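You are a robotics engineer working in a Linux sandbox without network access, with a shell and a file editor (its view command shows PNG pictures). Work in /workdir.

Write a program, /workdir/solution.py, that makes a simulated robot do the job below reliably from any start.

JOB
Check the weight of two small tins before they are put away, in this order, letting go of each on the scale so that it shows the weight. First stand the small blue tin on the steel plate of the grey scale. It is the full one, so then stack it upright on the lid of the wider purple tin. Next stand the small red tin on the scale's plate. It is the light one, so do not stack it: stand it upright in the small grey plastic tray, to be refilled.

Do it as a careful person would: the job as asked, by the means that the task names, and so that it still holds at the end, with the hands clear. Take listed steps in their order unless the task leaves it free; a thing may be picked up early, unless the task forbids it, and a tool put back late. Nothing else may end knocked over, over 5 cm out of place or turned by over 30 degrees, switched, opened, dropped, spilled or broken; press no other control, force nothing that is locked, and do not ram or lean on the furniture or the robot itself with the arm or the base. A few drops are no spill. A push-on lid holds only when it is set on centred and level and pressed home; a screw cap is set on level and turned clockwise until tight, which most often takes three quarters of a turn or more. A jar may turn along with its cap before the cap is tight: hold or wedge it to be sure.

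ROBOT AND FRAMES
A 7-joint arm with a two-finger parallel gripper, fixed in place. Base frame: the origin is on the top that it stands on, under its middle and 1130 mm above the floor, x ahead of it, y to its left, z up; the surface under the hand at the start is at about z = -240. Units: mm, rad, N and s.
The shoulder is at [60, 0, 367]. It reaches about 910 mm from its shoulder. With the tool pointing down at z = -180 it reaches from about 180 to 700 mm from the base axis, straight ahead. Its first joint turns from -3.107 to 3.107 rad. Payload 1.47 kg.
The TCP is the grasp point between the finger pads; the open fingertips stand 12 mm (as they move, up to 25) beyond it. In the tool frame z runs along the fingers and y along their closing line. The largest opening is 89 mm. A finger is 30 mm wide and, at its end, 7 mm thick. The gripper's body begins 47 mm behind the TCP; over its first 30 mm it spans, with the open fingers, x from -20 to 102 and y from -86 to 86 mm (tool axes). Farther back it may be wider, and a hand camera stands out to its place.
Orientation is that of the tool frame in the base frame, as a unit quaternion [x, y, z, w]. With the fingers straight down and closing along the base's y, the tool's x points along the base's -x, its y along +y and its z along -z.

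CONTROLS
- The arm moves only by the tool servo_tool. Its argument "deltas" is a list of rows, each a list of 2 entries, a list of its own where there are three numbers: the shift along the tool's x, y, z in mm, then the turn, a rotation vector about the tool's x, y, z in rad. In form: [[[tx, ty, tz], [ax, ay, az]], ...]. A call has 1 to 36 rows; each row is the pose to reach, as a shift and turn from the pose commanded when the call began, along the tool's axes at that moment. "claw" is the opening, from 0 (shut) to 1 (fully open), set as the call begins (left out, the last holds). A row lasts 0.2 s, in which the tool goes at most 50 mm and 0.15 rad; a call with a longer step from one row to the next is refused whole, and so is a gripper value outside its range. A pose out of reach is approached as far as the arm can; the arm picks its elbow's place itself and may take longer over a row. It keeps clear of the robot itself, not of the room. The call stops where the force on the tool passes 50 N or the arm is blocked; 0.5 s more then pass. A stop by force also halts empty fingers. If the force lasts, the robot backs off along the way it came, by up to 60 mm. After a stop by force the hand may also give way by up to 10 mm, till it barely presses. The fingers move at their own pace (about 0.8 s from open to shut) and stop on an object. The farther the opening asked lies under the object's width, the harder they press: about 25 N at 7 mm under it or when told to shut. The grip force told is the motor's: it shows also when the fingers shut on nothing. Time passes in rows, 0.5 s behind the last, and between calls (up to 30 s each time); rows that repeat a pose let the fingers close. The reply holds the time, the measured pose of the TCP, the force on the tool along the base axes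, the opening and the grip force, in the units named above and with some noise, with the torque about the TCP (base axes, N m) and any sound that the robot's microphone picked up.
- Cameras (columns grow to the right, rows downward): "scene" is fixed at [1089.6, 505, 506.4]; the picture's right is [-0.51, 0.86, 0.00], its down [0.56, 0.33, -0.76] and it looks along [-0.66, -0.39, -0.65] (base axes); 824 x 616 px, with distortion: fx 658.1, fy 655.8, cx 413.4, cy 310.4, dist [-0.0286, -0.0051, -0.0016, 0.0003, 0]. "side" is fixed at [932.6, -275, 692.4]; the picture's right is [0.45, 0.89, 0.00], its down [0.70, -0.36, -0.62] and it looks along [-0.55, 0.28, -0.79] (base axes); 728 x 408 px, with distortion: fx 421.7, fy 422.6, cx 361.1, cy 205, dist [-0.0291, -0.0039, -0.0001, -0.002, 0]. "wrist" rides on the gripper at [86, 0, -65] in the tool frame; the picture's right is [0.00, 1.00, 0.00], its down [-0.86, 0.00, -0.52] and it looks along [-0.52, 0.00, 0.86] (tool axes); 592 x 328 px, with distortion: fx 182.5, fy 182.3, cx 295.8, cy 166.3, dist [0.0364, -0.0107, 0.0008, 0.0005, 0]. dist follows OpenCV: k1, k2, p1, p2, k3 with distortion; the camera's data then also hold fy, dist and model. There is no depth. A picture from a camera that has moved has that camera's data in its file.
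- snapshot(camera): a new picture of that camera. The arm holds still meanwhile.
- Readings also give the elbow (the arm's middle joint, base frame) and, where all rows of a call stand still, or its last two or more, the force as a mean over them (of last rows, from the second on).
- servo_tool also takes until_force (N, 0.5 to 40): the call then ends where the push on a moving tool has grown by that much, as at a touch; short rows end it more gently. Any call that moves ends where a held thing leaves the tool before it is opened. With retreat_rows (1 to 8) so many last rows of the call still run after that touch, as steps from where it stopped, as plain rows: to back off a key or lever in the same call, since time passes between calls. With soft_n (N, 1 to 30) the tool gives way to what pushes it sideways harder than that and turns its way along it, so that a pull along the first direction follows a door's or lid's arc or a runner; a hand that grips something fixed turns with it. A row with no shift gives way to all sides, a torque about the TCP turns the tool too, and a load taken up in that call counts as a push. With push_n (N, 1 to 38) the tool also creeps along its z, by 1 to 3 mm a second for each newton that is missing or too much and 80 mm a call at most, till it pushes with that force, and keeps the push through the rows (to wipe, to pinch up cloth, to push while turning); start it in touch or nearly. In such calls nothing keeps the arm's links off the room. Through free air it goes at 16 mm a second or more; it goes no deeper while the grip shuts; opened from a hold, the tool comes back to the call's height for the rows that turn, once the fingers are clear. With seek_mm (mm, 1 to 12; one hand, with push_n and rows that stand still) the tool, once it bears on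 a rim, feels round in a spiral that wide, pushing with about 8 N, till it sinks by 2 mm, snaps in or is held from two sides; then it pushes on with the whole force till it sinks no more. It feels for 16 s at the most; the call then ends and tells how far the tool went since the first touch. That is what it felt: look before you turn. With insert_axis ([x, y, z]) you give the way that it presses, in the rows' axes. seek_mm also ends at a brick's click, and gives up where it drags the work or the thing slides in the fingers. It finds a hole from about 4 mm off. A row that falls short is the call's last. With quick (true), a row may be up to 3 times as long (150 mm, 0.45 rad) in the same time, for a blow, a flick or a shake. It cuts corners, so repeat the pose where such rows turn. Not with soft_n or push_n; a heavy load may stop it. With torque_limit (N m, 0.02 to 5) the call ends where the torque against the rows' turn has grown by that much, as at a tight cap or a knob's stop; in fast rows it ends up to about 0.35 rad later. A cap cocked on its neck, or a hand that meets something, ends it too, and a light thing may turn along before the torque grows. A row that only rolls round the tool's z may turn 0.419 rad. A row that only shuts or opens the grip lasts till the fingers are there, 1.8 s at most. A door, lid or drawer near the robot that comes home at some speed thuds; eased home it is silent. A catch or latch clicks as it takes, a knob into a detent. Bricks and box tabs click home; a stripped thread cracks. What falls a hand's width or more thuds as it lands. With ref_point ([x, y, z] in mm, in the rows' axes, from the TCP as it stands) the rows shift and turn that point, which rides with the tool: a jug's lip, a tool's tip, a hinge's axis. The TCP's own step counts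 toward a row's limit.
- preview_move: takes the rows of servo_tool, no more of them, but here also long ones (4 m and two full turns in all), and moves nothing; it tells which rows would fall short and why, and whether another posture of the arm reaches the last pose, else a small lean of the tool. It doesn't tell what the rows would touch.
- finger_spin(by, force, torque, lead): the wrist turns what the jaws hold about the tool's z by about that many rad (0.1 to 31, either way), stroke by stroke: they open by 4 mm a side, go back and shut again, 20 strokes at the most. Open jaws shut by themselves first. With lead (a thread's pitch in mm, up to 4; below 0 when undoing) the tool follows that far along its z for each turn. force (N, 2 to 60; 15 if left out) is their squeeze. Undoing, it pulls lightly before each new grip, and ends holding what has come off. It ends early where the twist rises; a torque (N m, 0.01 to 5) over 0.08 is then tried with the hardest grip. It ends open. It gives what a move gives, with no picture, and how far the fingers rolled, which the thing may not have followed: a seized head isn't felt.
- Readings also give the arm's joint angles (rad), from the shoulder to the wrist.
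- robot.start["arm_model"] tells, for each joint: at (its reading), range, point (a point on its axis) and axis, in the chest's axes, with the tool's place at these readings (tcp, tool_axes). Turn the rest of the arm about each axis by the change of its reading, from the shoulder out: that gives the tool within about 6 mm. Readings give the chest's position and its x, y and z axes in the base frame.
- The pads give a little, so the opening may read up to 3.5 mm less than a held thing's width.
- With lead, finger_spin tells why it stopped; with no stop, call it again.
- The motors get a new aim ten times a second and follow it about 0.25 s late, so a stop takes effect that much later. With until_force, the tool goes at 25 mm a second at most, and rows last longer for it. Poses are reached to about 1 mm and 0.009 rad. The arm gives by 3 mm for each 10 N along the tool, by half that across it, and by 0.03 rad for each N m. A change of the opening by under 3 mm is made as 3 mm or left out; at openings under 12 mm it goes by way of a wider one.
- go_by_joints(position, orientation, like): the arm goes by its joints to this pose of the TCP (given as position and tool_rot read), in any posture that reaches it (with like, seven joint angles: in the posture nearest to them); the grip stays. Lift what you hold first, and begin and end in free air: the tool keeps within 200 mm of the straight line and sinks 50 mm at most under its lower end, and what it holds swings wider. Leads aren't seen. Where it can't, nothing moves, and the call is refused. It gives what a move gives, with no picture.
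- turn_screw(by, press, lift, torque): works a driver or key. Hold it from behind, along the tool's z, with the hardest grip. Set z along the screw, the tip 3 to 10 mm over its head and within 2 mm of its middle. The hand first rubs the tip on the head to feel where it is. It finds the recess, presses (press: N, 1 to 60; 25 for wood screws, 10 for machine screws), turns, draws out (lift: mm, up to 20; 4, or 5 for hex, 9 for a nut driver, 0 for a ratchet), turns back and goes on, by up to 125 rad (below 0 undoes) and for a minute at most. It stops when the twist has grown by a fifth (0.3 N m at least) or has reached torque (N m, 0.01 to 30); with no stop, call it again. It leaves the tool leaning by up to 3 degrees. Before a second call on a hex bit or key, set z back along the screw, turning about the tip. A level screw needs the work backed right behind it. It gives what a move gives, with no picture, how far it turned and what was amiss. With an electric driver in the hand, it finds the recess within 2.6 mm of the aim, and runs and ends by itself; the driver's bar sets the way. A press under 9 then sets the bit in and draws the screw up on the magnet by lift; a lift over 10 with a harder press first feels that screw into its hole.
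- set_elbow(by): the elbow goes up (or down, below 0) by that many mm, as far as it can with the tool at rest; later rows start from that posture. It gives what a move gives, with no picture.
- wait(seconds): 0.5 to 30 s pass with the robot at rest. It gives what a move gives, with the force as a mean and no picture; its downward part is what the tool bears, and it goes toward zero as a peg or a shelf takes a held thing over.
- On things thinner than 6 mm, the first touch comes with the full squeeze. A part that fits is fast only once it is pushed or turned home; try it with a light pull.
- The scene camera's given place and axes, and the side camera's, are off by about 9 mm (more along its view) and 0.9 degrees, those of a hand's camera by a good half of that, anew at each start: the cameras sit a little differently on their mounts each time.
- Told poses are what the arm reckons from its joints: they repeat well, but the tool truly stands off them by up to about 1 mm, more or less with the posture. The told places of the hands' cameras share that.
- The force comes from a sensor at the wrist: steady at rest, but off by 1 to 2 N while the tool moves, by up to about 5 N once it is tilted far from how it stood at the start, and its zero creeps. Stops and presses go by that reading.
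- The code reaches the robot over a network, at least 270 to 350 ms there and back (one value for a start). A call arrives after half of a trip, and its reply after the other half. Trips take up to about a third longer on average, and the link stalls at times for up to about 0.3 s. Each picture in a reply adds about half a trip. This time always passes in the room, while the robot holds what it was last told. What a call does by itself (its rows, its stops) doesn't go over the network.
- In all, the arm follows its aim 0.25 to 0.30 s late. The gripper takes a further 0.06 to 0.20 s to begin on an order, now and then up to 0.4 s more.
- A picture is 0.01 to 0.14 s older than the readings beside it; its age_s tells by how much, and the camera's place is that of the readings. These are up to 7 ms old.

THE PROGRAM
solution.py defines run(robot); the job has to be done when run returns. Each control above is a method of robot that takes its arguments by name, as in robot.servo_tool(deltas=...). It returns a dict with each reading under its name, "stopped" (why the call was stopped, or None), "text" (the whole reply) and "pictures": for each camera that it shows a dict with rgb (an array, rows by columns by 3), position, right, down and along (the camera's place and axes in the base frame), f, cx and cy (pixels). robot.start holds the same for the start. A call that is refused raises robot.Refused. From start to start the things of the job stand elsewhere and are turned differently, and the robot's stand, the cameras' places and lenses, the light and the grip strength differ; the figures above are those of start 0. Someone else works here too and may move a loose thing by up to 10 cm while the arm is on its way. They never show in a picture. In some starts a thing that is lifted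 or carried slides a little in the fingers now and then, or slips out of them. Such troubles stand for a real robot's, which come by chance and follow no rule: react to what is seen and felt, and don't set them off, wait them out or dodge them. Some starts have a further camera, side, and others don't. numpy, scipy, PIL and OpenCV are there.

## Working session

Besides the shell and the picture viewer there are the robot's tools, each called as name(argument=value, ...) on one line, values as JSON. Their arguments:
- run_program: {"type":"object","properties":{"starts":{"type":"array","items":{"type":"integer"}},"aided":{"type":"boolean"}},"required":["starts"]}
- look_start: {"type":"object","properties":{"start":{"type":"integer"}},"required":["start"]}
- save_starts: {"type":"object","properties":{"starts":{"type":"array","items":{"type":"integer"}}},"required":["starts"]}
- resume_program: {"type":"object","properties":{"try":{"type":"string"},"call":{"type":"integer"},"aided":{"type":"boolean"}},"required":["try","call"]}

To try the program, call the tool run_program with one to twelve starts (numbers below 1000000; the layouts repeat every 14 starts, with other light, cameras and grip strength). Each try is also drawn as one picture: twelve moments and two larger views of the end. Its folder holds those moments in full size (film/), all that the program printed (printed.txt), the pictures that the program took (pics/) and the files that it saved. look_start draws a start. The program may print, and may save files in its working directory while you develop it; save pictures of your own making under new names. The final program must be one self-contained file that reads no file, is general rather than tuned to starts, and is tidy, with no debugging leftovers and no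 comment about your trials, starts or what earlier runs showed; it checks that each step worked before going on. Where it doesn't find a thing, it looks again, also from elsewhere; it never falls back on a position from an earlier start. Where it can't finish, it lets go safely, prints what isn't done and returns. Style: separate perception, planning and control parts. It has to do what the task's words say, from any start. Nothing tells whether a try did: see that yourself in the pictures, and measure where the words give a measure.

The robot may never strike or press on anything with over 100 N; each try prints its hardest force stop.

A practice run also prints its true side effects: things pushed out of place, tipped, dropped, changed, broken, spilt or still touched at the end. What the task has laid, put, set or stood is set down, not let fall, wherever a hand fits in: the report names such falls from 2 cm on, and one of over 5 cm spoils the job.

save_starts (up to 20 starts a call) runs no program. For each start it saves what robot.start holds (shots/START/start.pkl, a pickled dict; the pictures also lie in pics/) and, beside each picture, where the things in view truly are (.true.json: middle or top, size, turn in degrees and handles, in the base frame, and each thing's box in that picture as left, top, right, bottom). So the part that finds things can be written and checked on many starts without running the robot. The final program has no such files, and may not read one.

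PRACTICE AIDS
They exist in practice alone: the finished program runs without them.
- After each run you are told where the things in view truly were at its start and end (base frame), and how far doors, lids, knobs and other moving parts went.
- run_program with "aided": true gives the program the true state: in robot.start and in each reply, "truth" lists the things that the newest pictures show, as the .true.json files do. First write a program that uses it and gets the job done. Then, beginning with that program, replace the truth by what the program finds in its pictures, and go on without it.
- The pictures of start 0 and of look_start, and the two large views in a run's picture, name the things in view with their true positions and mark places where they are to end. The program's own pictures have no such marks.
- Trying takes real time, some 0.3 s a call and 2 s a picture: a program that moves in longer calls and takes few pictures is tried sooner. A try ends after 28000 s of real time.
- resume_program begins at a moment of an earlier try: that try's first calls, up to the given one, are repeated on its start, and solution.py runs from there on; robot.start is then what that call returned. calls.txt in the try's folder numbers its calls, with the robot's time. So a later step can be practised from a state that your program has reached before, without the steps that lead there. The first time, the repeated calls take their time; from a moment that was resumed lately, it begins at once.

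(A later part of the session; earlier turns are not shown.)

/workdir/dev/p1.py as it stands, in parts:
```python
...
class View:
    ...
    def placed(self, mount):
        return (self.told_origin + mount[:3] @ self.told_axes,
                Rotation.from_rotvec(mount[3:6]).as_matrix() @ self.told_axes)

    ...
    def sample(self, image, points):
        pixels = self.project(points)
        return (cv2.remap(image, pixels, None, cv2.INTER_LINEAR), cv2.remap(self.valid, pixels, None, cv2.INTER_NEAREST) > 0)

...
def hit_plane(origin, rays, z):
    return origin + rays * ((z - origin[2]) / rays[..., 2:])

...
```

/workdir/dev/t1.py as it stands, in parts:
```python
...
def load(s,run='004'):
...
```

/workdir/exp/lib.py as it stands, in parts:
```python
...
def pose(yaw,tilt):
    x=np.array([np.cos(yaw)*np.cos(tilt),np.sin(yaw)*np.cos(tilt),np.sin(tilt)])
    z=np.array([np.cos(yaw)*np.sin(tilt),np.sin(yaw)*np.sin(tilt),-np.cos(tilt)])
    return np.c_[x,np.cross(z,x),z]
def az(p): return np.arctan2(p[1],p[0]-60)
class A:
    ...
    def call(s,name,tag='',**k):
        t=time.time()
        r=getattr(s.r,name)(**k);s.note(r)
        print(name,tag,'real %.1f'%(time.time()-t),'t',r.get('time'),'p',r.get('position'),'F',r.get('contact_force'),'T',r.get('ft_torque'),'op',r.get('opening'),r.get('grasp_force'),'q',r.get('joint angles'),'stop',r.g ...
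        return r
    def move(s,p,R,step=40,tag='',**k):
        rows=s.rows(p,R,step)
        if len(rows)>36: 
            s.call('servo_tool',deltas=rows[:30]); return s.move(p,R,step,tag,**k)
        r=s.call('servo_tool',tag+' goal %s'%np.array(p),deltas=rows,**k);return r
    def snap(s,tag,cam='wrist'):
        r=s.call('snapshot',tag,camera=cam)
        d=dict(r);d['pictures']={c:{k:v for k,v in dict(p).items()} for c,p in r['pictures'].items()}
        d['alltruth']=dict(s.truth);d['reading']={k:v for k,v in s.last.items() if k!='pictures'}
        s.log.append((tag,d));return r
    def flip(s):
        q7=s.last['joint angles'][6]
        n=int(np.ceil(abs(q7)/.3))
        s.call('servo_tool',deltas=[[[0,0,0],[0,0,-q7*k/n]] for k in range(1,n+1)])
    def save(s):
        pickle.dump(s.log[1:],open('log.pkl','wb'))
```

View /workdir/pics/a.png

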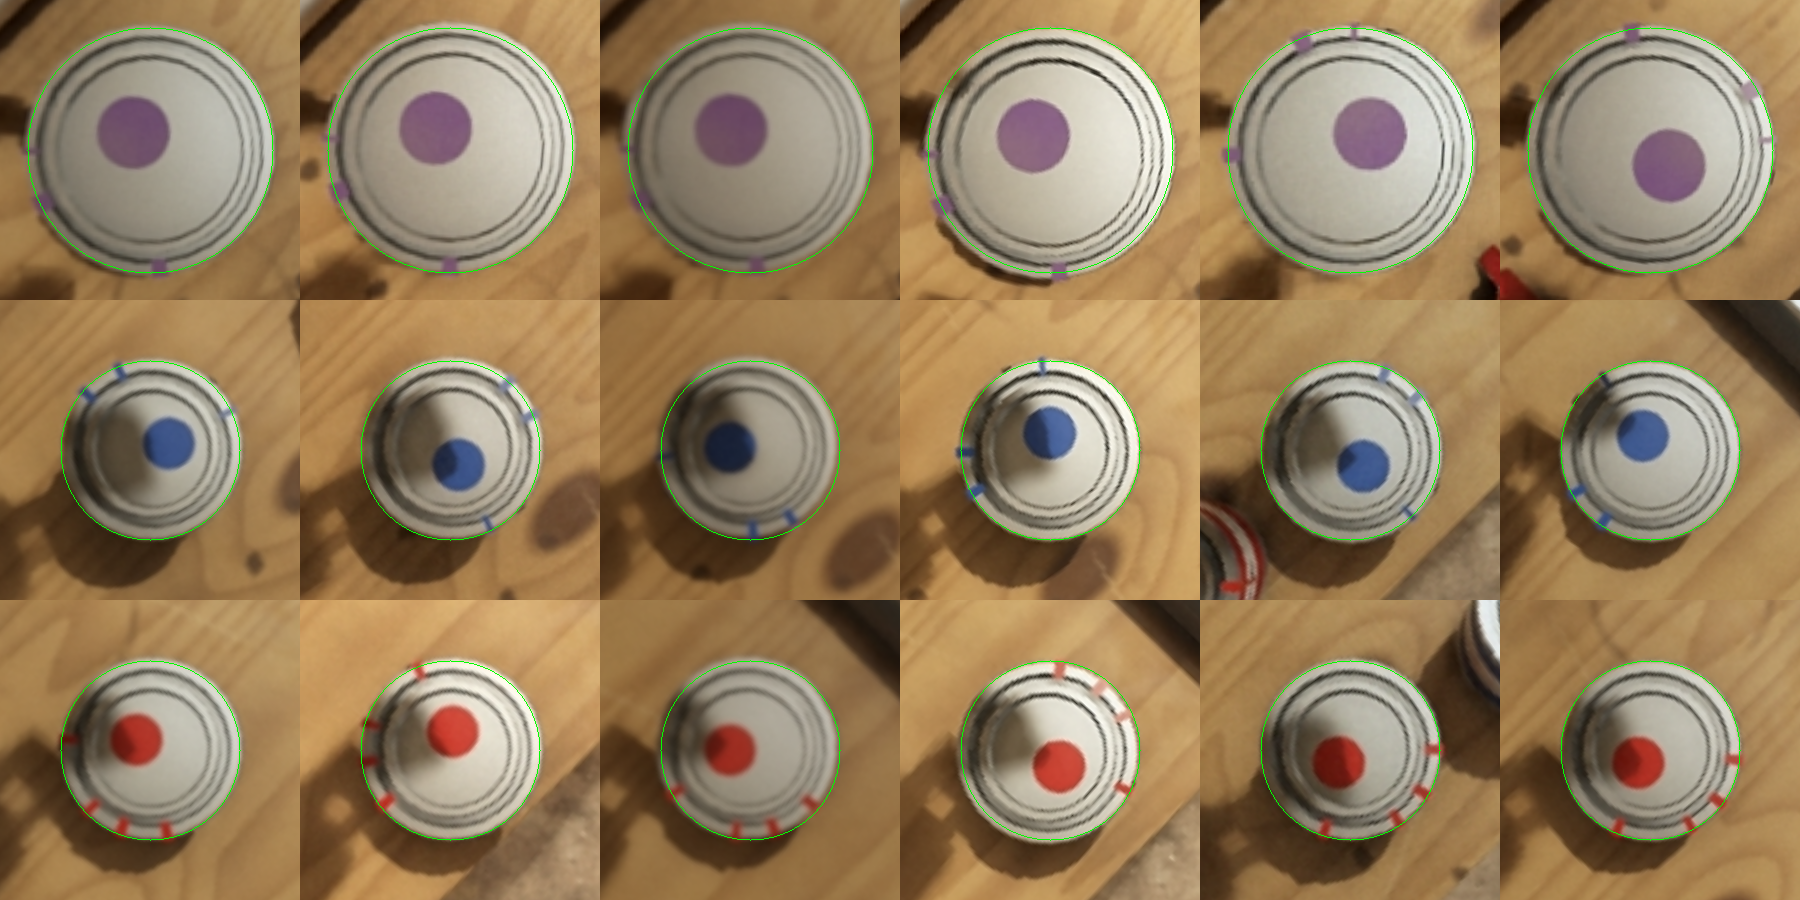

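```bash
cd /workdir; cat > dev/p2.py <<'E'
from p1 import *
def pinhole(view):
    matrix = np.array([[view.focal[0], 0, view.centre[0]], [0, view.focal[1], view.centre[1]], [0, 0, 1]])
    grey = cv2.GaussianBlur(np.sqrt(view.rgb.mean(2) + 4), (0, 0), 0.6)
    origin, axes = view.placed(view.mount)
    return (cv2.undistort(grey, matrix, view.dist), cv2.undistort(view.valid * 255, matrix, view.dist) // 255, origin, matrix @ axes)

def sweep(reference, others, bench, top, window=(7, 7)):
    grey, valid, origin, lens = reference
    mean = lambda image: cv2.blur(image, window)
    size = grey.shape[::-1]
    level = mean(grey)
    spread = np.sqrt(np.maximum(mean(grey * grey) - level ** 2, 0) + 0.003)
    heights = origin[2] - 1 / np.linspace(1 / (origin[2] - bench + 25), 1 / (origin[2] - top), 110)
    scores = np.empty((len(heights),) + grey.shape, np.float32)
    cores = [cv2.erode(o[1], np.ones(window, np.uint8), borderValue=0) for o in others]
    for k, z in enumerate(heights):
        best = second = np.zeros_like(grey)
        for (other, _, other_origin, other_lens), core in zip(others, cores):
            warp = other_lens @ (np.eye(3) + np.outer(origin - other_origin, [0, 0, 1]) / (z - origin[2])) @ np.linalg.inv(lens)
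            image = cv2.warpPerspective(other, warp, size, flags=cv2.INTER_LINEAR | cv2.WARP_INVERSE_MAP)
            seen = cv2.warpPerspective(core, warp, size, flags=cv2.INTER_NEAREST | cv2.WARP_INVERSE_MAP)
            m = mean(image)
            match = (mean(grey * image) - level * m) / (spread * np.sqrt(np.maximum(mean(image * image) - m * m, 0) + 0.003)) * seen
            best, second = np.maximum(best, match), np.maximum(second, np.minimum(best, match))
        scores[k] = cv2.GaussianBlur((best + second) / 2, (0, 0), 1.2)
    index = scores.argmax(0)
    at = lambda i: np.take_along_axis(scores, np.clip(i, 0, len(heights) - 1)[None], 0)[0]
    peak, below, above = at(index), at(index - 1), at(index + 1)
    rival = np.where(np.abs(np.arange(len(heights))[:, None, None] - index) > 5, scores, 0).max(0)
    sure = (peak > 0.6) & (1 - rival > 1.3 * (1 - peak)) & (index > 0) & (index < len(heights) - 1) & (cv2.erode(valid, np.ones(window, np.uint8), borderValue=0) > 0)
    z = np.interp(index + (above - below) / (2 * (2 * peak - above - below) + 1e-6), np.arange(len(heights)), heights)
    u, v = np.meshgrid(np.arange(size[0]), np.arange(size[1]))
    rays = np.stack([u, v, np.ones_like(u)], -1) @ np.linalg.inv(lens).T
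    return np.where((sure & (rays[..., 2] < -0.3))[..., None], hit_plane(origin, rays, z[..., None]), np.nan)

def cloud(views, bench, top):
    cams = [pinhole(v) for v in views]
    maps = []
    for c in cams:
        others = sorted((o for o in cams if o is not c), key=lambda o: np.linalg.norm(o[2] - c[2]))[:4]
        maps.append(sweep(c, others, bench, top))
    kept = []
    for points in maps:
        flat = points[np.isfinite(points[..., 2])]
        agree = np.zeros(len(flat), int); against = agree.copy()
        for (grey, _, origin, lens), other in zip(cams, maps):
            if other is points: continue
            local = (flat - origin) @ lens.T
            u, v = np.rint(local[:, :2] / np.maximum(local[:, 2:], 1)).astype(int).T
            inside = (u >= 0) & (v >= 0) & (u < grey.shape[1]) & (v < grey.shape[0])
            gap = np.where(inside, flat[:, 2] - other[v * inside, u * inside, 2], np.nan)
            agree += np.abs(gap) < 8
            against += gap > 20
        kept.append(flat[(agree >= 1) & (agree > against)])
    return np.concatenate(kept), maps
E
cat > dev/t2.py <<'E'
from t1 import *
from p2 import *
def hm(P,low=(150,-600),high=(1000,700),step=4):
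    ij=np.floor((P[:,:2]-low)/step).astype(int);n=((np.array(high)-low)//step)
    ok=((ij>=0)&(ij<n)).all(1);H=np.full(n,-999.);np.maximum.at(H,tuple(ij[ok].T),P[ok,2]);return H
def col(H,k=2):
    im=cv2.applyColorMap((255*np.sqrt(np.clip((H+245)/380,0,1))).astype(np.uint8),cv2.COLORMAP_TURBO);im[~(H>-900)]=0
    return cv2.resize(im,None,fx=k,fy=k,interpolation=cv2.INTER_NEAREST)
if __name__=='__main__':
  ims=[]
  for s in (0,7,11,4,8,2):
    V,m,T=load(s);mm,b=pickle.load(open(f'dev/cal{s}.pkl','rb'))
    for k in m:m[k][:]=mm[k]
    t=time.time()
    P,maps=cloud([v for k,v in V.items() if k[0]=='v'],b,110);print(s,len(P),time.time()-t)
    np.save(f'dev/cloud{s}.npy',P)
    ims.append(col(hm(P))[::-1,::-1])
  cv2.imwrite('pics/a.png',np.vstack([np.hstack(ims[i:i+2]) for i in (0,2,4)]))
E
python3 dev/t2.py
```

```text
0 387242 49.96425747871399
7 388048 45.426992893218994
11 417361 45.623008489608765
4 447446 47.24194860458374
8 349025 50.50562047958374
2 422647 56.522376537323
```

View /workdir/pics/a.png

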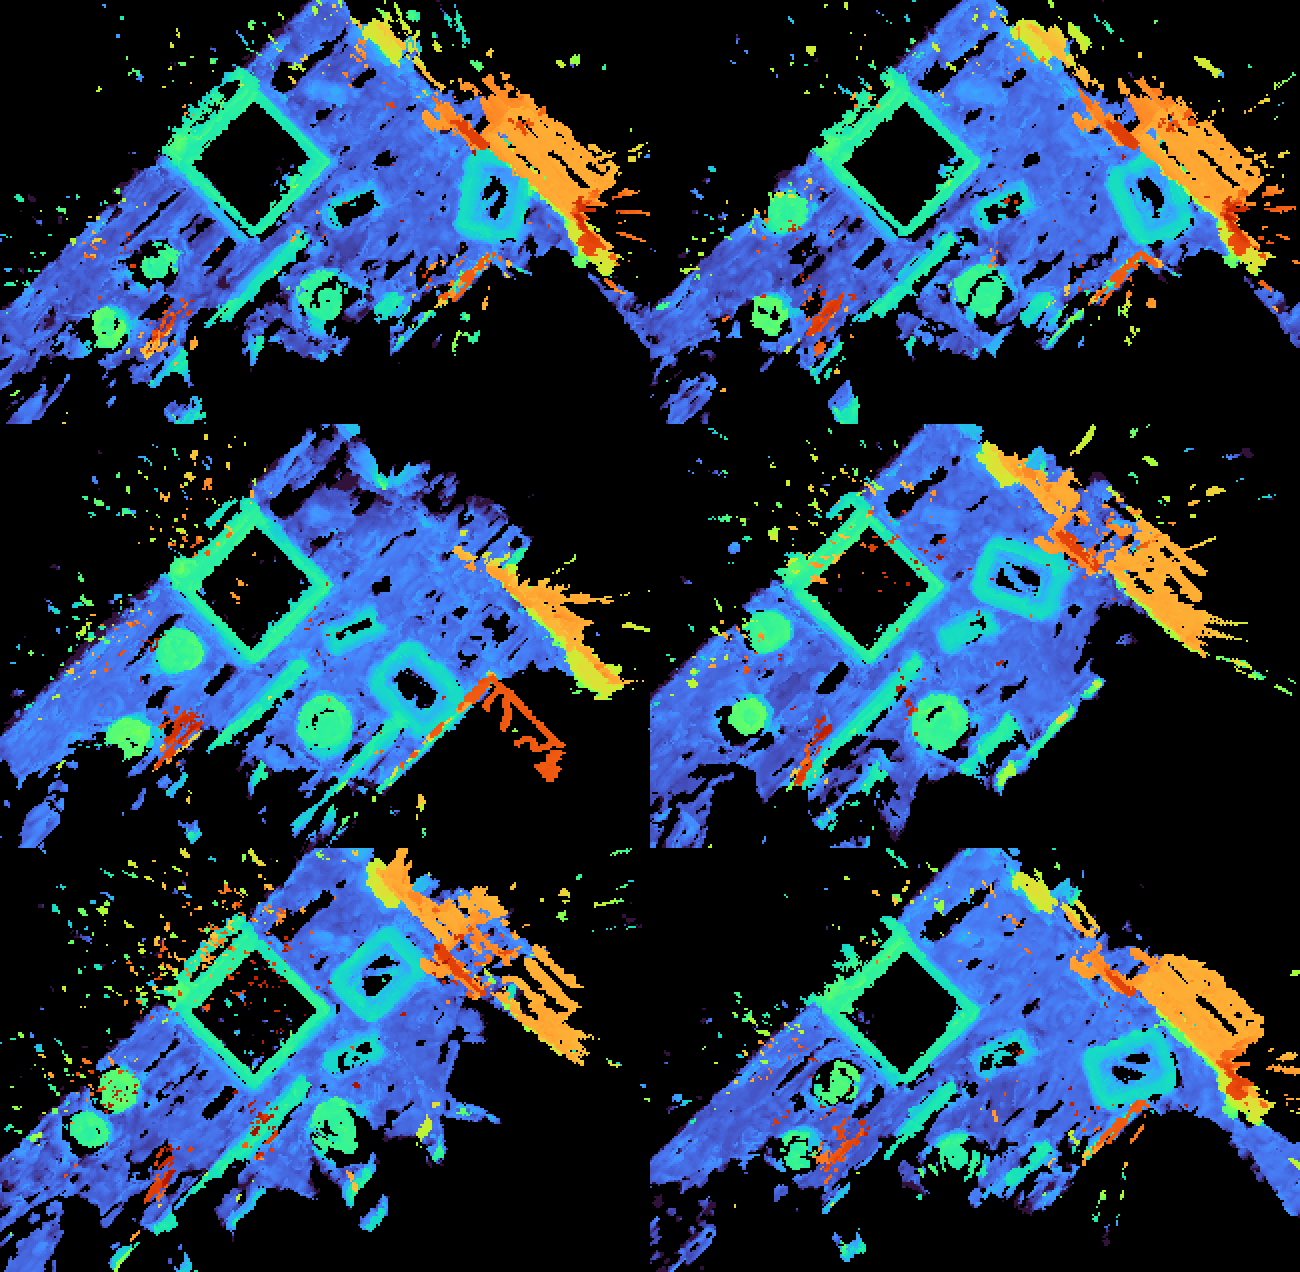

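```bash
cd /workdir; python3 -c "import matplotlib; print(matplotlib.__version__)"; cat > dev/t3.py <<'E'
from t2 import *
P=np.concatenate([np.load(f'dev/cloud{s}.npy') for s in (0,7,2,11,8)])
u=(P[:,0]+P[:,1])/2**.5;v=(P[:,1]-P[:,0])/2**.5;z=P[:,2]
def plot(a,b,ra,rb,k=1.3,title=''):
    H=np.histogram2d(b,a,bins=[np.arange(*rb,2),np.arange(*ra,2)])[0][::-1]
    im=cv2.cvtColor((255-np.clip(60*np.log1p(H),0,255)).astype(np.uint8),cv2.COLOR_GRAY2BGR);im=cv2.resize(im,None,fx=2*k,fy=2*k,interpolation=0)
    for x in range(ra[0],ra[1],50):
        X=int((x-ra[0])*k);cv2.line(im,(X,0),(X,9999),(0,160,255),1);cv2.putText(im,str(x),(X+2,im.shape[0]-3),0,.4,(0,0,200))
    for y in range(rb[0],rb[1],50):
        Y=int((rb[1]-y)*k);cv2.line(im,(0,Y),(9999,Y),(0,160,255),1);cv2.putText(im,str(y),(2,Y-2),0,.4,(0,0,200))
    cv2.putText(im,title,(60,15),0,.5,(255,0,0));return im
ims=[]
for lo,hi in((0,130),(130,200),(200,330),(330,420),(420,560),(560,700)):
    m=(u>lo)&(u<hi);ims.append(plot(v[m],z[m],(-850,-450),(-250,150),title=f'v,z for u {lo}..{hi}'))
top=np.vstack([np.hstack(ims[:3]),np.hstack(ims[3:])])
m=z>-150;b=plot(u[m],v[m],(0,700),(-850,-450),title='u,v z>-150')
m=(v>-540)&(v<-380);c=plot(u[m],z[m],(0,400),(-250,150),title='u,z v -540..-380')
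bot=np.hstack([b,c]);bot=np.pad(bot,((0,0),(0,top.shape[1]-bot.shape[1]),(0,0)))
cv2.imwrite('pics/a.png',np.vstack([top,bot]))
for n,(x,y) in dict(t0=(605,-289),t7=(602,-300),t1=(600,-250),t2=(558,-262),t9=(672,-196),t6=(663,-215),t11=(470,-133),t10=(529,-177),t8=(745,-58)).items():print(n,round((x+y)/2**.5),round((y-x)/2**.5))
E
python3 dev/t3.py
```

```text
t0 223 -632
t7 214 -638
t1 247 -601
t2 209 -580
t9 337 -614
t6 317 -621
t11 238 -426
t10 249 -499
t8 486 -568Traceback (most recent call last):
  File "<string>", line 1, in <module>
    import matplotlib; print(matplotlib.__version__)
    ^^^^^^^^^^^^^^^^^
ModuleNotFoundError: No module named 'matplotlib'
```

View /workdir/pics/a.png

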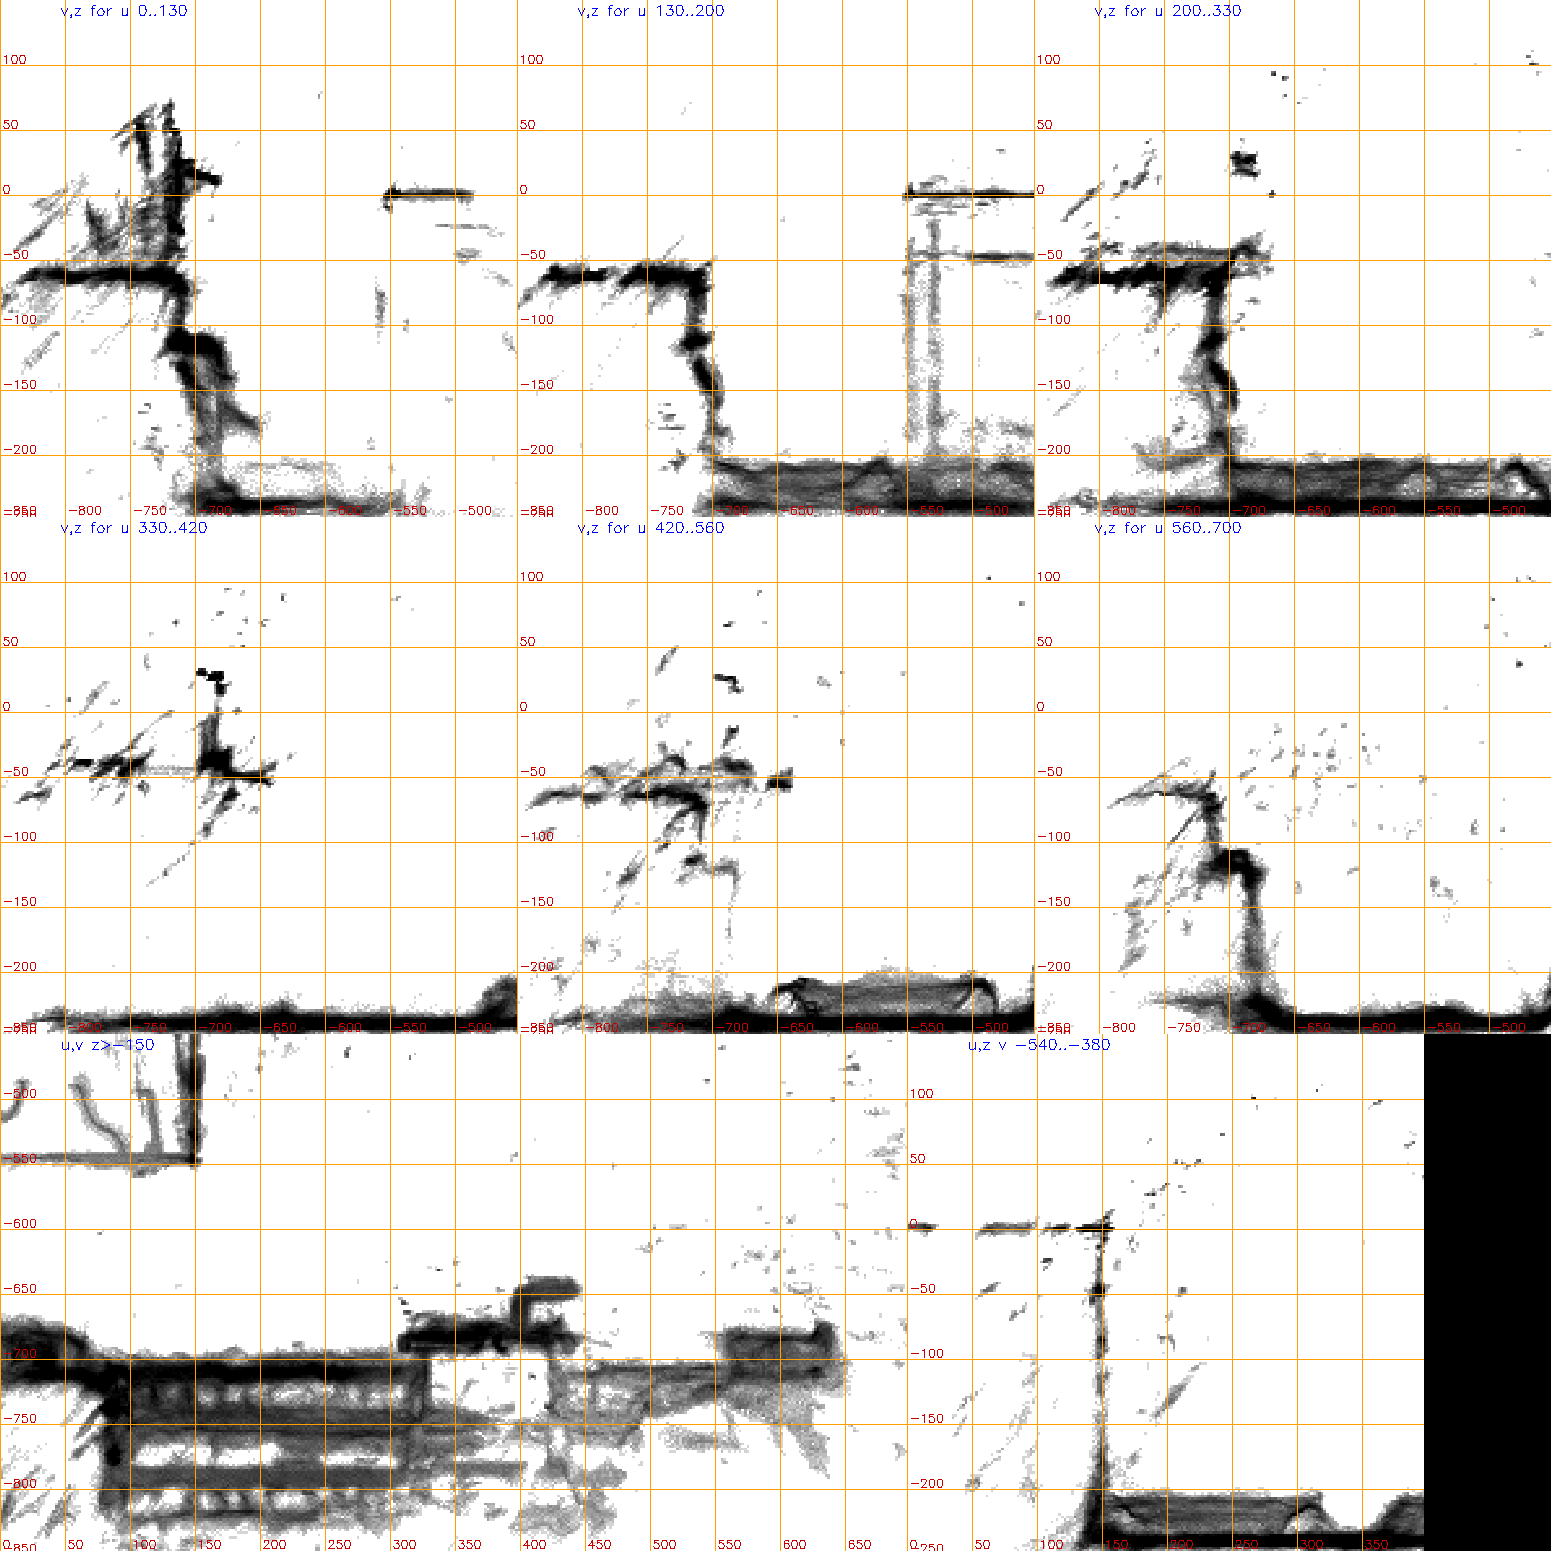

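```bash
cd /workdir; python3 - <<'E'
s=open('exp/lib.py').read()
s=s.replace("print(name,tag,'real","if name!='snapshot': print(name,tag,'real")
s=s.replace("        pickle.dump(s.log[1:],open('log.pkl','wb'))","        pickle.dump(s.log[1:],open('log.pkl','wb'));print(' '*2500)")
open('exp/lib.py','w').write(s)
E
cat > exp/e3.py <<'E'
def run(robot):
    a=A(robot)
    T=a.truth
    C=lambda n:np.array(T[n].get('centre',T[n].get('top')))
    def pol(azi,r,z): return np.array([60+r*np.cos(azi),r*np.sin(azi),z])
    d=np.radians
    roll=lambda t:Rot.from_rotvec([0,0,d(t)]).as_matrix()
    a.flip()
    a.call('set_elbow',by=300)
    tray=C('screw tray');tins=(C('tin of valve compound')+C('tin of metal polish'))/2
    a0,a1=az(tins),az(tray)
    r=np.hypot(tray[0]-60,tray[1])
    views=[(a0+(a1-a0)*k/7,(590,490)[k%2],120,(0,0,35,35,-35,-35,0,0)[k],(20,14)[k%2]) for k in range(7)]
    views+=[(a1+.1,r-20,120,0,18),(a1,r-90,120,0,18),(a1-.08,r-20,120,0,18),(a1,r+20,120,0,18)]
    if az(a.p)<(a0+a1)/2: views=views[::-1]
    for i,(z,r,h,yaw,t) in enumerate(views):
        a.move(pol(z,r,h),pose(z,d(t))@roll(yaw),step=48);a.snap('v%d'%i)
    a.call('set_elbow',by=300)
    if abs(robot.start['position'][0]-350.8)<1:
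        cam=robot.start['pictures']['scene']
        p=np.array([640,240,0.]);view=p+[-50,-30,70]-cam['position'];view/=np.linalg.norm(view)
        z=np.array([0,0,-1.]);z-=view*(z@view);z/=np.linalg.norm(z)
        R=np.c_[-view,np.cross(z,-view),z]
        a.move(p,R,step=48);a.snap('h0','scene');a.snap('h0s','side')
        a.move(p,R@roll(90),step=48);a.snap('h1','scene');a.snap('h1s','side')
        a.move(p,R@roll(-90),step=48,claw=.82);a.snap('h2','scene')
        a.move(p,R,step=48);a.snap('h3','scene')
        a.move([560,-150,120],pose(az([560,-150]),0),step=48);a.call('set_elbow',by=300);a.snap('h4','scene');a.snap('h4s','side')
        a.move([450,350,-100],pose(az([450,350]),0),step=48);a.call('set_elbow',by=300);a.snap('h5','scene');a.snap('h5s','side')
    a.save()
E
cat exp/lib.py exp/e3.py > solution.py
```

```text
(no output)
```

run_program(starts=[0,7,11,6,9,8], aided=true)

```text
start 0: the program ran to its end; ended at 59 s after 43 calls; force stops 0; side effects: none; picture: runs/005_start0/film.png
truly, at the start (base frame, mm): tin of metal polish middle [343.0, 483.0, -210.0], turned -20.0 degrees; scale pan top [672.0, 191.0, -194.0], turned 135.0 degrees; tin of car wax middle [403.0, 49.0, -215.0], turned -135.0 degrees; tin of valve compound middle [468.0, 386.0, -215.0], turned -149.0 degrees; screw tray top [605.0, -289.0, -236.0], turned 167.0 degrees; middle pipe clamp tail stop middle [124.0, 180.0, -198.0], slid to 0.0 (shut 0.0, open 540.0)
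truly, at the end (base frame, mm): tin of metal polish middle [343.0, 483.0, -210.0], turned -20.0 degrees; scale pan top [672.0, 191.0, -194.0], turned 135.0 degrees; tin of car wax middle [403.0, 49.0, -215.0], turned -135.0 degrees; tin of valve compound middle [468.0, 386.0, -215.0], turned -149.0 degrees; screw tray top [605.0, -289.0, -236.0], turned 167.0 degrees; scale plate middle [672.0, 191.0, -197.0], slid to 0.4 (shut 0.0, open 8.0); tare button middle [711.0, 336.0, -184.0], slid to -0.0 (shut 0.0, open 6.0); bench scale middle [686.0, 205.0, -216.0], turned 135.0 degrees; sanding blank middle [587.0, -7.0, -225.0], turned -65.0 degrees; hex bolt middle [813.0, 39.0, -232.0], turned -95.0 degrees
truly, parts that move: middle pipe clamp tail stop slides from 0 (shut) to 540 (open) mm: 0 at the start, 0 to 0 on the way, 0 at the end; tare button slides from 0 (shut) to 6 (open) mm: -0 at the start, -0 to -0 on the way, -0 at the end; scale plate slides from 0 (shut) to 8 (open) mm: 0.4 at the start, 0.4 to 0.4 on the way, 0.4 at the end; lathe mandrel turns from 0 (shut) to 360 (open) degrees: 0 at the start, 0 to 0 on the way, 0 at the end; tailstock crank turns from 0 (shut) to 1440 (open) degrees: 0 at the start, 0 to 0 on the way, 0 at the end; lathe speed dial turns from 0 (shut) to 180 (open) degrees: 0 at the start, 0 to 0 on the way, 0 at the end; lathe switch turns from 0 (shut) to 50 (open) degrees: -0 at the start, -0 to -0 on the way, -0 at the end

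start 7: the program ran to its end; ended at 32 s after 25 calls; force stops 0; side effects: none; picture: runs/005_start7/film.png
truly, at the start (base frame, mm): tin of metal polish middle [368.0, 462.0, -210.0], turned 70.0 degrees; scale pan top [672.0, 191.0, -194.0], turned 135.0 degrees; tin of car wax middle [414.0, 32.0, -215.0], turned -130.0 degrees; tin of valve compound middle [573.0, 425.0, -215.0], turned -88.0 degrees; screw tray top [602.0, -300.0, -236.0], turned -155.0 degrees; hex nut middle [226.0, -269.0, 5.0], turned -135.0 degrees; hex nut middle [191.0, -233.0, 5.0], turned -135.0 degrees; hex nut middle [156.0, -198.0, 4.0], turned -135.0 degrees; sanding blank middle [587.0, -7.0, -225.0], turned -65.0 degrees; lathe mandrel middle [713.0, -376.0, 50.0], turned to 0.0 degrees (shut 0.0, open 360.0); lathe speed dial middle [515.0, -479.0, 10.0], turned to 0.0 degrees (shut 0.0, open 180.0); screw tray middle [602.0, -300.0, -225.0], turned -155.0 degrees
truly, at the end (base frame, mm): tin of metal polish middle [368.0, 462.0, -210.0], turned 70.0 degrees; scale pan top [672.0, 191.0, -194.0], turned 135.0 degrees; tin of car wax middle [414.0, 32.0, -215.0], turned -130.0 degrees; tin of valve compound middle [573.0, 425.0, -215.0], turned -88.0 degrees; screw tray top [602.0, -300.0, -236.0], turned -155.0 degrees; tare button middle [711.0, 336.0, -184.0], slid to -0.0 (shut 0.0, open 6.0)
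truly, parts that move: lathe mandrel turns from 0 (shut) to 360 (open) degrees: 0 at the start, 0 to 0 on the way, 0 at the end; lathe speed dial turns from 0 (shut) to 180 (open) degrees: 0 at the start, 0 to 0 on the way, 0 at the end; lathe switch turns from 0 (shut) to 50 (open) degrees: -0 at the start, -0 to -0 on the way, -0 at the end; tailstock crank turns from 0 (shut) to 1440 (open) degrees: 0 at the start, 0 to 0 on the way, 0 at the end; scale plate slides from 0 (shut) to 8 (open) mm: 0.4 at the start, 0.4 to 0.4 on the way, 0.4 at the end; tare button slides from 0 (shut) to 6 (open) mm: -0 at the start, -0 to -0 on the way, -0 at the end

start 11: the program ran to its end; ended at 30 s after 25 calls; force stops 0; side effects: none; picture: runs/005_start11/film.png
truly, at the start (base frame, mm): tin of metal polish middle [372.0, 440.0, -210.0], turned 178.0 degrees; scale pan top [672.0, 191.0, -194.0], turned 135.0 degrees; tin of car wax middle [403.0, 50.0, -215.0], turned -135.0 degrees; tin of valve compound middle [545.0, 339.0, -215.0], turned 173.0 degrees; screw tray top [470.0, -133.0, -236.0], turned 43.0 degrees; middle pipe clamp tail stop middle [124.0, 180.0, -198.0], slid to 0.0 (shut 0.0, open 540.0); middle pipe clamp middle [32.0, 272.0, -201.0], turned -45.0 degrees; long pipe clamp middle [117.0, 499.0, -201.0], turned -45.0 degrees
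truly, at the end (base frame, mm): tin of metal polish middle [372.0, 440.0, -210.0], turned 178.0 degrees; scale pan top [672.0, 191.0, -194.0], turned 135.0 degrees; tin of car wax middle [403.0, 50.0, -215.0], turned -135.0 degrees; tin of valve compound middle [545.0, 339.0, -215.0], turned 173.0 degrees; screw tray top [470.0, -133.0, -236.0], turned 43.0 degrees; hex nut middle [226.0, -269.0, 5.0], turned -135.0 degrees; hex nut middle [191.0, -233.0, 5.0], turned -135.0 degrees; lathe mandrel middle [713.0, -376.0, 50.0], turned to 0.0 degrees (shut 0.0, open 360.0); screw tray middle [470.0, -133.0, -225.0], turned 43.0 degrees; hex nut middle [156.0, -198.0, 4.0], turned -135.0 degrees; lathe speed dial middle [515.0, -479.0, 10.0], turned to 0.0 degrees (shut 0.0, open 180.0); sanding blank middle [587.0, -7.0, -225.0], turned -65.0 degrees; lathe switch middle [475.0, -461.0, -178.0], turned to -0.0 degrees (shut 0.0, open 50.0)
truly, parts that move: middle pipe clamp tail stop slides from 0 (shut) to 540 (open) mm: 0 at the start, 0 to 0 on the way, 0 at the end; tare button slides from 0 (shut) to 6 (open) mm: -0 at the start, -0 to -0 on the way, -0 at the end; scale plate slides from 0 (shut) to 8 (open) mm: 0.4 at the start, 0.4 to 0.4 on the way, 0.4 at the end; tailstock crank turns from 0 (shut) to 1440 (open) degrees: 0 at the start, 0 to 0 on the way, 0 at the end; lathe mandrel turns from 0 (shut) to 360 (open) degrees: 0 at the start, 0 to 0 on the way, 0 at the end; lathe speed dial turns from 0 (shut) to 180 (open) degrees: 0 at the start, 0 to 0 on the way, 0 at the end; lathe switch turns from 0 (shut) to 50 (open) degrees: -0 at the start, -0 to -0 on the way, -0 at the end

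start 6: the program ran to its end; ended at 35 s after 25 calls; force stops 0; side effects: none; picture: runs/005_start6/film.png
truly, at the start (base frame, mm): tin of metal polish middle [448.0, 339.0, -210.0], turned 151.0 degrees; scale pan top [672.0, 191.0, -194.0], turned 135.0 degrees; tin of car wax middle [374.0, 96.0, -215.0], turned 146.0 degrees; tin of valve compound middle [544.0, 436.0, -215.0], turned 145.0 degrees; screw tray top [663.0, -215.0, -236.0], turned -30.0 degrees; scale plate middle [672.0, 191.0, -197.0], slid to 0.4 (shut 0.0, open 8.0); bench scale middle [686.0, 205.0, -216.0], turned 135.0 degrees; sanding blank middle [587.0, -7.0, -225.0], turned -65.0 degrees; tare button middle [711.0, 336.0, -184.0], slid to -0.0 (shut 0.0, open 6.0); hex bolt middle [813.0, 39.0, -232.0], turned -95.0 degrees; tailstock crank middle [985.0, -104.0, 61.0], turned to 0.0 degrees (shut 0.0, open 1440.0)
truly, at the end (base frame, mm): tin of metal polish middle [448.0, 339.0, -210.0], turned 151.0 degrees; scale pan top [672.0, 191.0, -194.0], turned 135.0 degrees; tin of car wax middle [374.0, 96.0, -215.0], turned 146.0 degrees; tin of valve compound middle [544.0, 436.0, -215.0], turned 145.0 degrees; screw tray top [663.0, -215.0, -236.0], turned -30.0 degrees; lathe mandrel middle [713.0, -376.0, 50.0], turned to 0.0 degrees (shut 0.0, open 360.0); lathe speed dial middle [515.0, -479.0, 10.0], turned to 0.0 degrees (shut 0.0, open 180.0); tailstock crank middle [985.0, -104.0, 61.0], turned to 0.0 degrees (shut 0.0, open 1440.0); screw tray middle [663.0, -215.0, -225.0], turned -30.0 degrees; sanding blank middle [587.0, -7.0, -225.0], turned -65.0 degrees; lathe switch middle [475.0, -461.0, -178.0], turned to -0.0 degrees (shut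 0.0, open 50.0)
truly, parts that move: scale plate slides from 0 (shut) to 8 (open) mm: 0.4 at the start, 0.4 to 0.4 on the way, 0.4 at the end; tare button slides from 0 (shut) to 6 (open) mm: -0 at the start, -0 to -0 on the way, -0 at the end; tailstock crank turns from 0 (shut) to 1440 (open) degrees: 0 at the start, 0 to 0 on the way, 0 at the end; lathe mandrel turns from 0 (shut) to 360 (open) degrees: 0 at the start, 0 to 0 on the way, 0 at the end; lathe speed dial turns from 0 (shut) to 180 (open) degrees: 0 at the start, 0 to 0 on the way, 0 at the end; lathe switch turns from 0 (shut) to 50 (open) degrees: -0 at the start, -0 to -0 on the way, -0 at the end

start 9: the program ran to its end; ended at 33 s after 25 calls; force stops 0; side effects: none; picture: runs/005_start9/film.png
truly, at the start (base frame, mm): tin of metal polish middle [477.0, 341.0, -210.0], turned -58.0 degrees; scale pan top [672.0, 191.0, -194.0], turned 135.0 degrees; tin of car wax middle [403.0, 50.0, -215.0], turned -135.0 degrees; tin of valve compound middle [599.0, 415.0, -215.0], turned -152.0 degrees; screw tray top [672.0, -196.0, -236.0], turned 111.0 degrees; hex nut middle [226.0, -269.0, 5.0], turned -135.0 degrees; hex nut middle [191.0, -233.0, 5.0], turned -135.0 degrees; hex nut middle [156.0, -198.0, 4.0], turned -135.0 degrees; sanding blank middle [587.0, -7.0, -225.0], turned -65.0 degrees; lathe mandrel middle [713.0, -376.0, 50.0], turned to 0.0 degrees (shut 0.0, open 360.0); lathe speed dial middle [515.0, -479.0, 10.0], turned to 0.0 degrees (shut 0.0, open 180.0); screw tray middle [672.0, -196.0, -225.0], turned 111.0 degrees
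truly, at the end (base frame, mm): tin of metal polish middle [477.0, 341.0, -210.0], turned -58.0 degrees; scale pan top [672.0, 191.0, -194.0], turned 135.0 degrees; tin of car wax middle [403.0, 50.0, -215.0], turned -135.0 degrees; tin of valve compound middle [599.0, 415.0, -215.0], turned -152.0 degrees; screw tray top [672.0, -196.0, -236.0], turned 111.0 degrees; tare button middle [711.0, 336.0, -184.0], slid to -0.0 (shut 0.0, open 6.0); scale plate middle [672.0, 191.0, -197.0], slid to 0.4 (shut 0.0, open 8.0); bench scale middle [686.0, 205.0, -216.0], turned 135.0 degrees
truly, parts that move: lathe mandrel turns from 0 (shut) to 360 (open) degrees: 0 at the start, 0 to 0 on the way, 0 at the end; lathe speed dial turns from 0 (shut) to 180 (open) degrees: 0 at the start, 0 to 0 on the way, 0 at the end; tailstock crank turns from 0 (shut) to 1440 (open) degrees: 0 at the start, 0 to 0 on the way, 0 at the end; lathe switch turns from 0 (shut) to 50 (open) degrees: -0 at the start, -0 to -0 on the way, -0 at the end; scale plate slides from 0 (shut) to 8 (open) mm: 0.4 at the start, 0.4 to 0.4 on the way, 0.4 at the end; tare button slides from 0 (shut) to 6 (open) mm: -0 at the start, -0 to -0 on the way, -0 at the end

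start 8: the program ran to its end; ended at 37 s after 25 calls; force stops 0; side effects: none; picture: runs/005_start8/film.png
truly, at the start (base frame, mm): tin of metal polish middle [515.0, 462.0, -210.0], turned 52.0 degrees; scale pan top [672.0, 191.0, -194.0], turned 135.0 degrees; tin of car wax middle [441.0, 24.0, -215.0], turned -42.0 degrees; tin of valve compound middle [430.0, 518.0, -215.0], turned 132.0 degrees; screw tray top [745.0, -58.0, -236.0], turned -46.0 degrees; sanding blank middle [587.0, -7.0, -225.0], turned -65.0 degrees; tailstock crank middle [985.0, -104.0, 61.0], turned to 0.0 degrees (shut 0.0, open 1440.0); screw tray middle [745.0, -58.0, -225.0], turned -46.0 degrees; lathe mandrel middle [713.0, -376.0, 50.0], turned to 0.0 degrees (shut 0.0, open 360.0); scale plate middle [672.0, 191.0, -197.0], slid to 0.4 (shut 0.0, open 8.0); hex bolt middle [813.0, 39.0, -232.0], turned -95.0 degrees; bench scale middle [686.0, 205.0, -216.0], turned 135.0 degrees
truly, at the end (base frame, mm): tin of metal polish middle [515.0, 462.0, -210.0], turned 52.0 degrees; scale pan top [672.0, 191.0, -194.0], turned 135.0 degrees; tin of car wax middle [441.0, 24.0, -215.0], turned -42.0 degrees; tin of valve compound middle [430.0, 518.0, -215.0], turned 132.0 degrees; screw tray top [745.0, -58.0, -236.0], turned -46.0 degrees; tare button middle [711.0, 336.0, -184.0], slid to -0.0 (shut 0.0, open 6.0)
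truly, parts that move: tailstock crank turns from 0 (shut) to 1440 (open) degrees: 0 at the start, 0 to 0 on the way, 0 at the end; lathe mandrel turns from 0 (shut) to 360 (open) degrees: 0 at the start, 0 to 0 on the way, 0 at the end; scale plate slides from 0 (shut) to 8 (open) mm: 0.4 at the start, 0.4 to 0.4 on the way, 0.4 at the end; lathe speed dial turns from 0 (shut) to 180 (open) degrees: 0 at the start, 0 to 0 on the way, 0 at the end; tare button slides from 0 (shut) to 6 (open) mm: -0 at the start, -0 to -0 on the way, -0 at the end
```

```bash
cd /workdir; for s in 0 8; do grep -E "^(servo|set_)" runs/005_start$s/printed.txt | sed -E 's/ real.* q / q /' | cut -c1-130; done; cat > dev/t4.py <<'E'
from t1 import *
V,m,T=load(0,'005');mm,b=pickle.load(open('dev/cal0.pkl','rb'))
for k in m:m[k][:]=mm[k]
def rect(v,ax,ra=(-190,130),rz=(-330,40),k=2.4):
    a,z=np.meshgrid(np.arange(*ra,1/k),np.arange(*rz,1/k));P=np.zeros(a.shape+(3,));P[...,ax]=a;P[...,2]=z
    im=v.sample(v.rgb,v.tcp+P@v.R.T)[0];im=(255*(im/255)**.7).astype(np.uint8)[...,::-1].copy()
    for x in range(-180,130,20):
        X=int((x-ra[0])*k);im[::3,X:X+1]=(0,255,0) if x%100 else (0,0,255);cv2.putText(im,str(x),(X-10,im.shape[0]-3),0,.35,(255,255,0)) if 0<=X<im.shape[1] else 0
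    for y in range(-320,40,20):
        Y=int((y-rz[0])*k);im[Y:Y+1,::3]=(0,255,0) if y%100 else (0,0,255);cv2.putText(im,str(y),(2,Y+3),0,.35,(255,255,0))
    return im
cv2.imwrite('pics/a.png',np.hstack([rect(V['h0'],1,(-110,110)),rect(V['h1'],0,(-110,120)),rect(V['h2'],0,(-110,120)),rect(V['h3'],1,(-110,20))]))
E
python3 dev/t4.py
```

```text
servo_tool  q [1.038, 0.239, -0.23, 2.45, 0.127, 0.461, -0.136] stop None []
set_elbow  q [1.037, 0.239, -0.229, 2.452, 0.126, 0.459, -0.14] stop None []
servo_tool  goal [427.21 461.8  120.  ] q [1.009, 0.565, -0.091, 2.065, 0.206, 0.173, -0.159] stop None []
servo_tool  goal [434.48 316.01 120.  ] q [0.869, 0.354, -0.134, 2.381, 0.236, 0.164, -0.183] stop None []
servo_tool  goal [576.97 284.33 120.  ] q [0.798, 0.585, -0.257, 2.053, 0.532, 0.197, 0.209] stop None []
servo_tool  goal [527.42 147.03 120.  ] q [0.724, 0.375, -0.354, 2.363, 0.534, 0.208, 0.209] stop None []
servo_tool  goal [646.65  62.82 120.  ] q [0.223, 0.564, -0.099, 2.07, 0.208, 0.164, -0.768] stop None []
servo_tool  goal [547.95 -44.73 120.  ] q [0.131, 0.358, -0.182, 2.379, 0.274, 0.171, -0.813] stop None []
servo_tool  goal [ 625.45 -168.42  120.  ] q [-0.002, 0.585, -0.25, 2.046, 0.545, 0.206, -0.415] stop None []
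servo_tool  goal [ 612.61 -225.59  120.  ] q [-0.061, 0.611, -0.302, 1.991, 0.532, 0.278, -0.389] stop None []
servo_tool  goal [ 525.49 -246.84  120.  ] q [-0.089, 0.457, -0.319, 2.265, 0.634, 0.155, -0.478] stop None []
servo_tool  goal [ 563.3  -320.88  120.  ] q [-0.201, 0.627, -0.347, 1.976, 0.607, 0.307, -0.445] stop None []
servo_tool  goal [ 622.67 -298.37  120.  ] q [-0.147, 0.721, -0.351, 1.808, 0.548, 0.377, -0.375] stop None []
set_elbow  q [-0.272, 0.693, -0.218, 1.826, 0.347, 0.339, -0.239] stop None []
servo_tool  goal [640. 240.   0.] q [0.103, 1.063, 0.333, 1.918, 0.183, -0.45, -0.552] stop None []
servo_tool  goal [640. 240.   0.] q [-0.15, 1.232, 0.773, 1.81, 0.754, -0.553, 0.183] stop None []
servo_tool  goal [640. 240.   0.] q [-0.394, 1.773, 1.384, 1.634, 0.838, -0.963, 2.517] stop None []
servo_tool  goal [640. 240.   0.] q [-0.394, 2.056, 1.688, 1.571, 0.71, -1.145, 3.063] stop None []
servo_tool  goal [ 560 -150  120] q [-0.407, 2.047, 1.696, 1.569, 0.737, -1.164, 3.067] stop None []
set_elbow  q [-0.407, 2.047, 1.695, 1.571, 0.737, -1.164, 3.067] stop None []
servo_tool  goal [ 450  350 -100] q [-0.391, 2.042, 1.696, 1.555, 0.75, -1.173, 3.067] stop None []
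set_elbow  q [-0.391, 2.042, 1.696, 1.555, 0.75, -1.173, 3.067] stop None []
servo_tool  q [-0.429, 0.703, 0.457, 1.754, -0.422, 0.778, -0.248] stop None []
set_elbow  q [-0.34, 0.677, 0.351, 1.759, -0.323, 0.757, -0.316] stop None []
servo_tool  goal [764.93 -59.69 120.  ] q [-0.222, 0.894, 0.173, 1.443, -0.243, 0.515, 0.148] stop None []
servo_tool  goal [ 718.44 -109.28  120.  ] q [-0.305, 0.763, 0.15, 1.689, -0.234, 0.386, 0.154] stop None []
servo_tool  goal [655.32 -50.41 120.  ] q [-0.244, 0.588, 0.143, 2.009, -0.269, 0.244, 0.201] stop None []
servo_tool  goal [727.37  10.37 120.  ] q [-0.145, 0.771, 0.178, 1.67, -0.267, 0.41, 0.176] stop None []
servo_tool  goal [649.2   30.69 120.  ] q [-0.112, 0.567, 0.134, 2.068, -0.312, 0.166, 0.243] stop None []
servo_tool  goal [541.32  91.84 120.  ] q [-0.211, 0.377, 0.333, 2.363, -0.508, 0.199, -0.232] stop None []
servo_tool  goal [619.11 188.42 120.  ] q [0.002, 0.593, 0.284, 2.039, -0.578, 0.222, -0.175] stop None []
servo_tool  goal [498.73 218.21 120.  ] q [0.314, 0.353, 0.119, 2.382, -0.216, 0.164, 0.771] stop None []
servo_tool  goal [547.6  332.19 120.  ] q [0.457, 0.565, 0.119, 2.066, -0.244, 0.173, 0.799] stop None []
servo_tool  goal [423.64 328.43 120.  ] q [0.353, 0.377, 0.318, 2.363, -0.506, 0.195, 0.382] stop None []
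servo_tool  goal [439.97 451.36 120.  ] q [0.557, 0.592, 0.276, 2.04, -0.571, 0.211, 0.426] stop None []
set_elbow  q [0.815, 0.562, 0.047, 2.072, -0.103, 0.161, 0.077] stop None []
```

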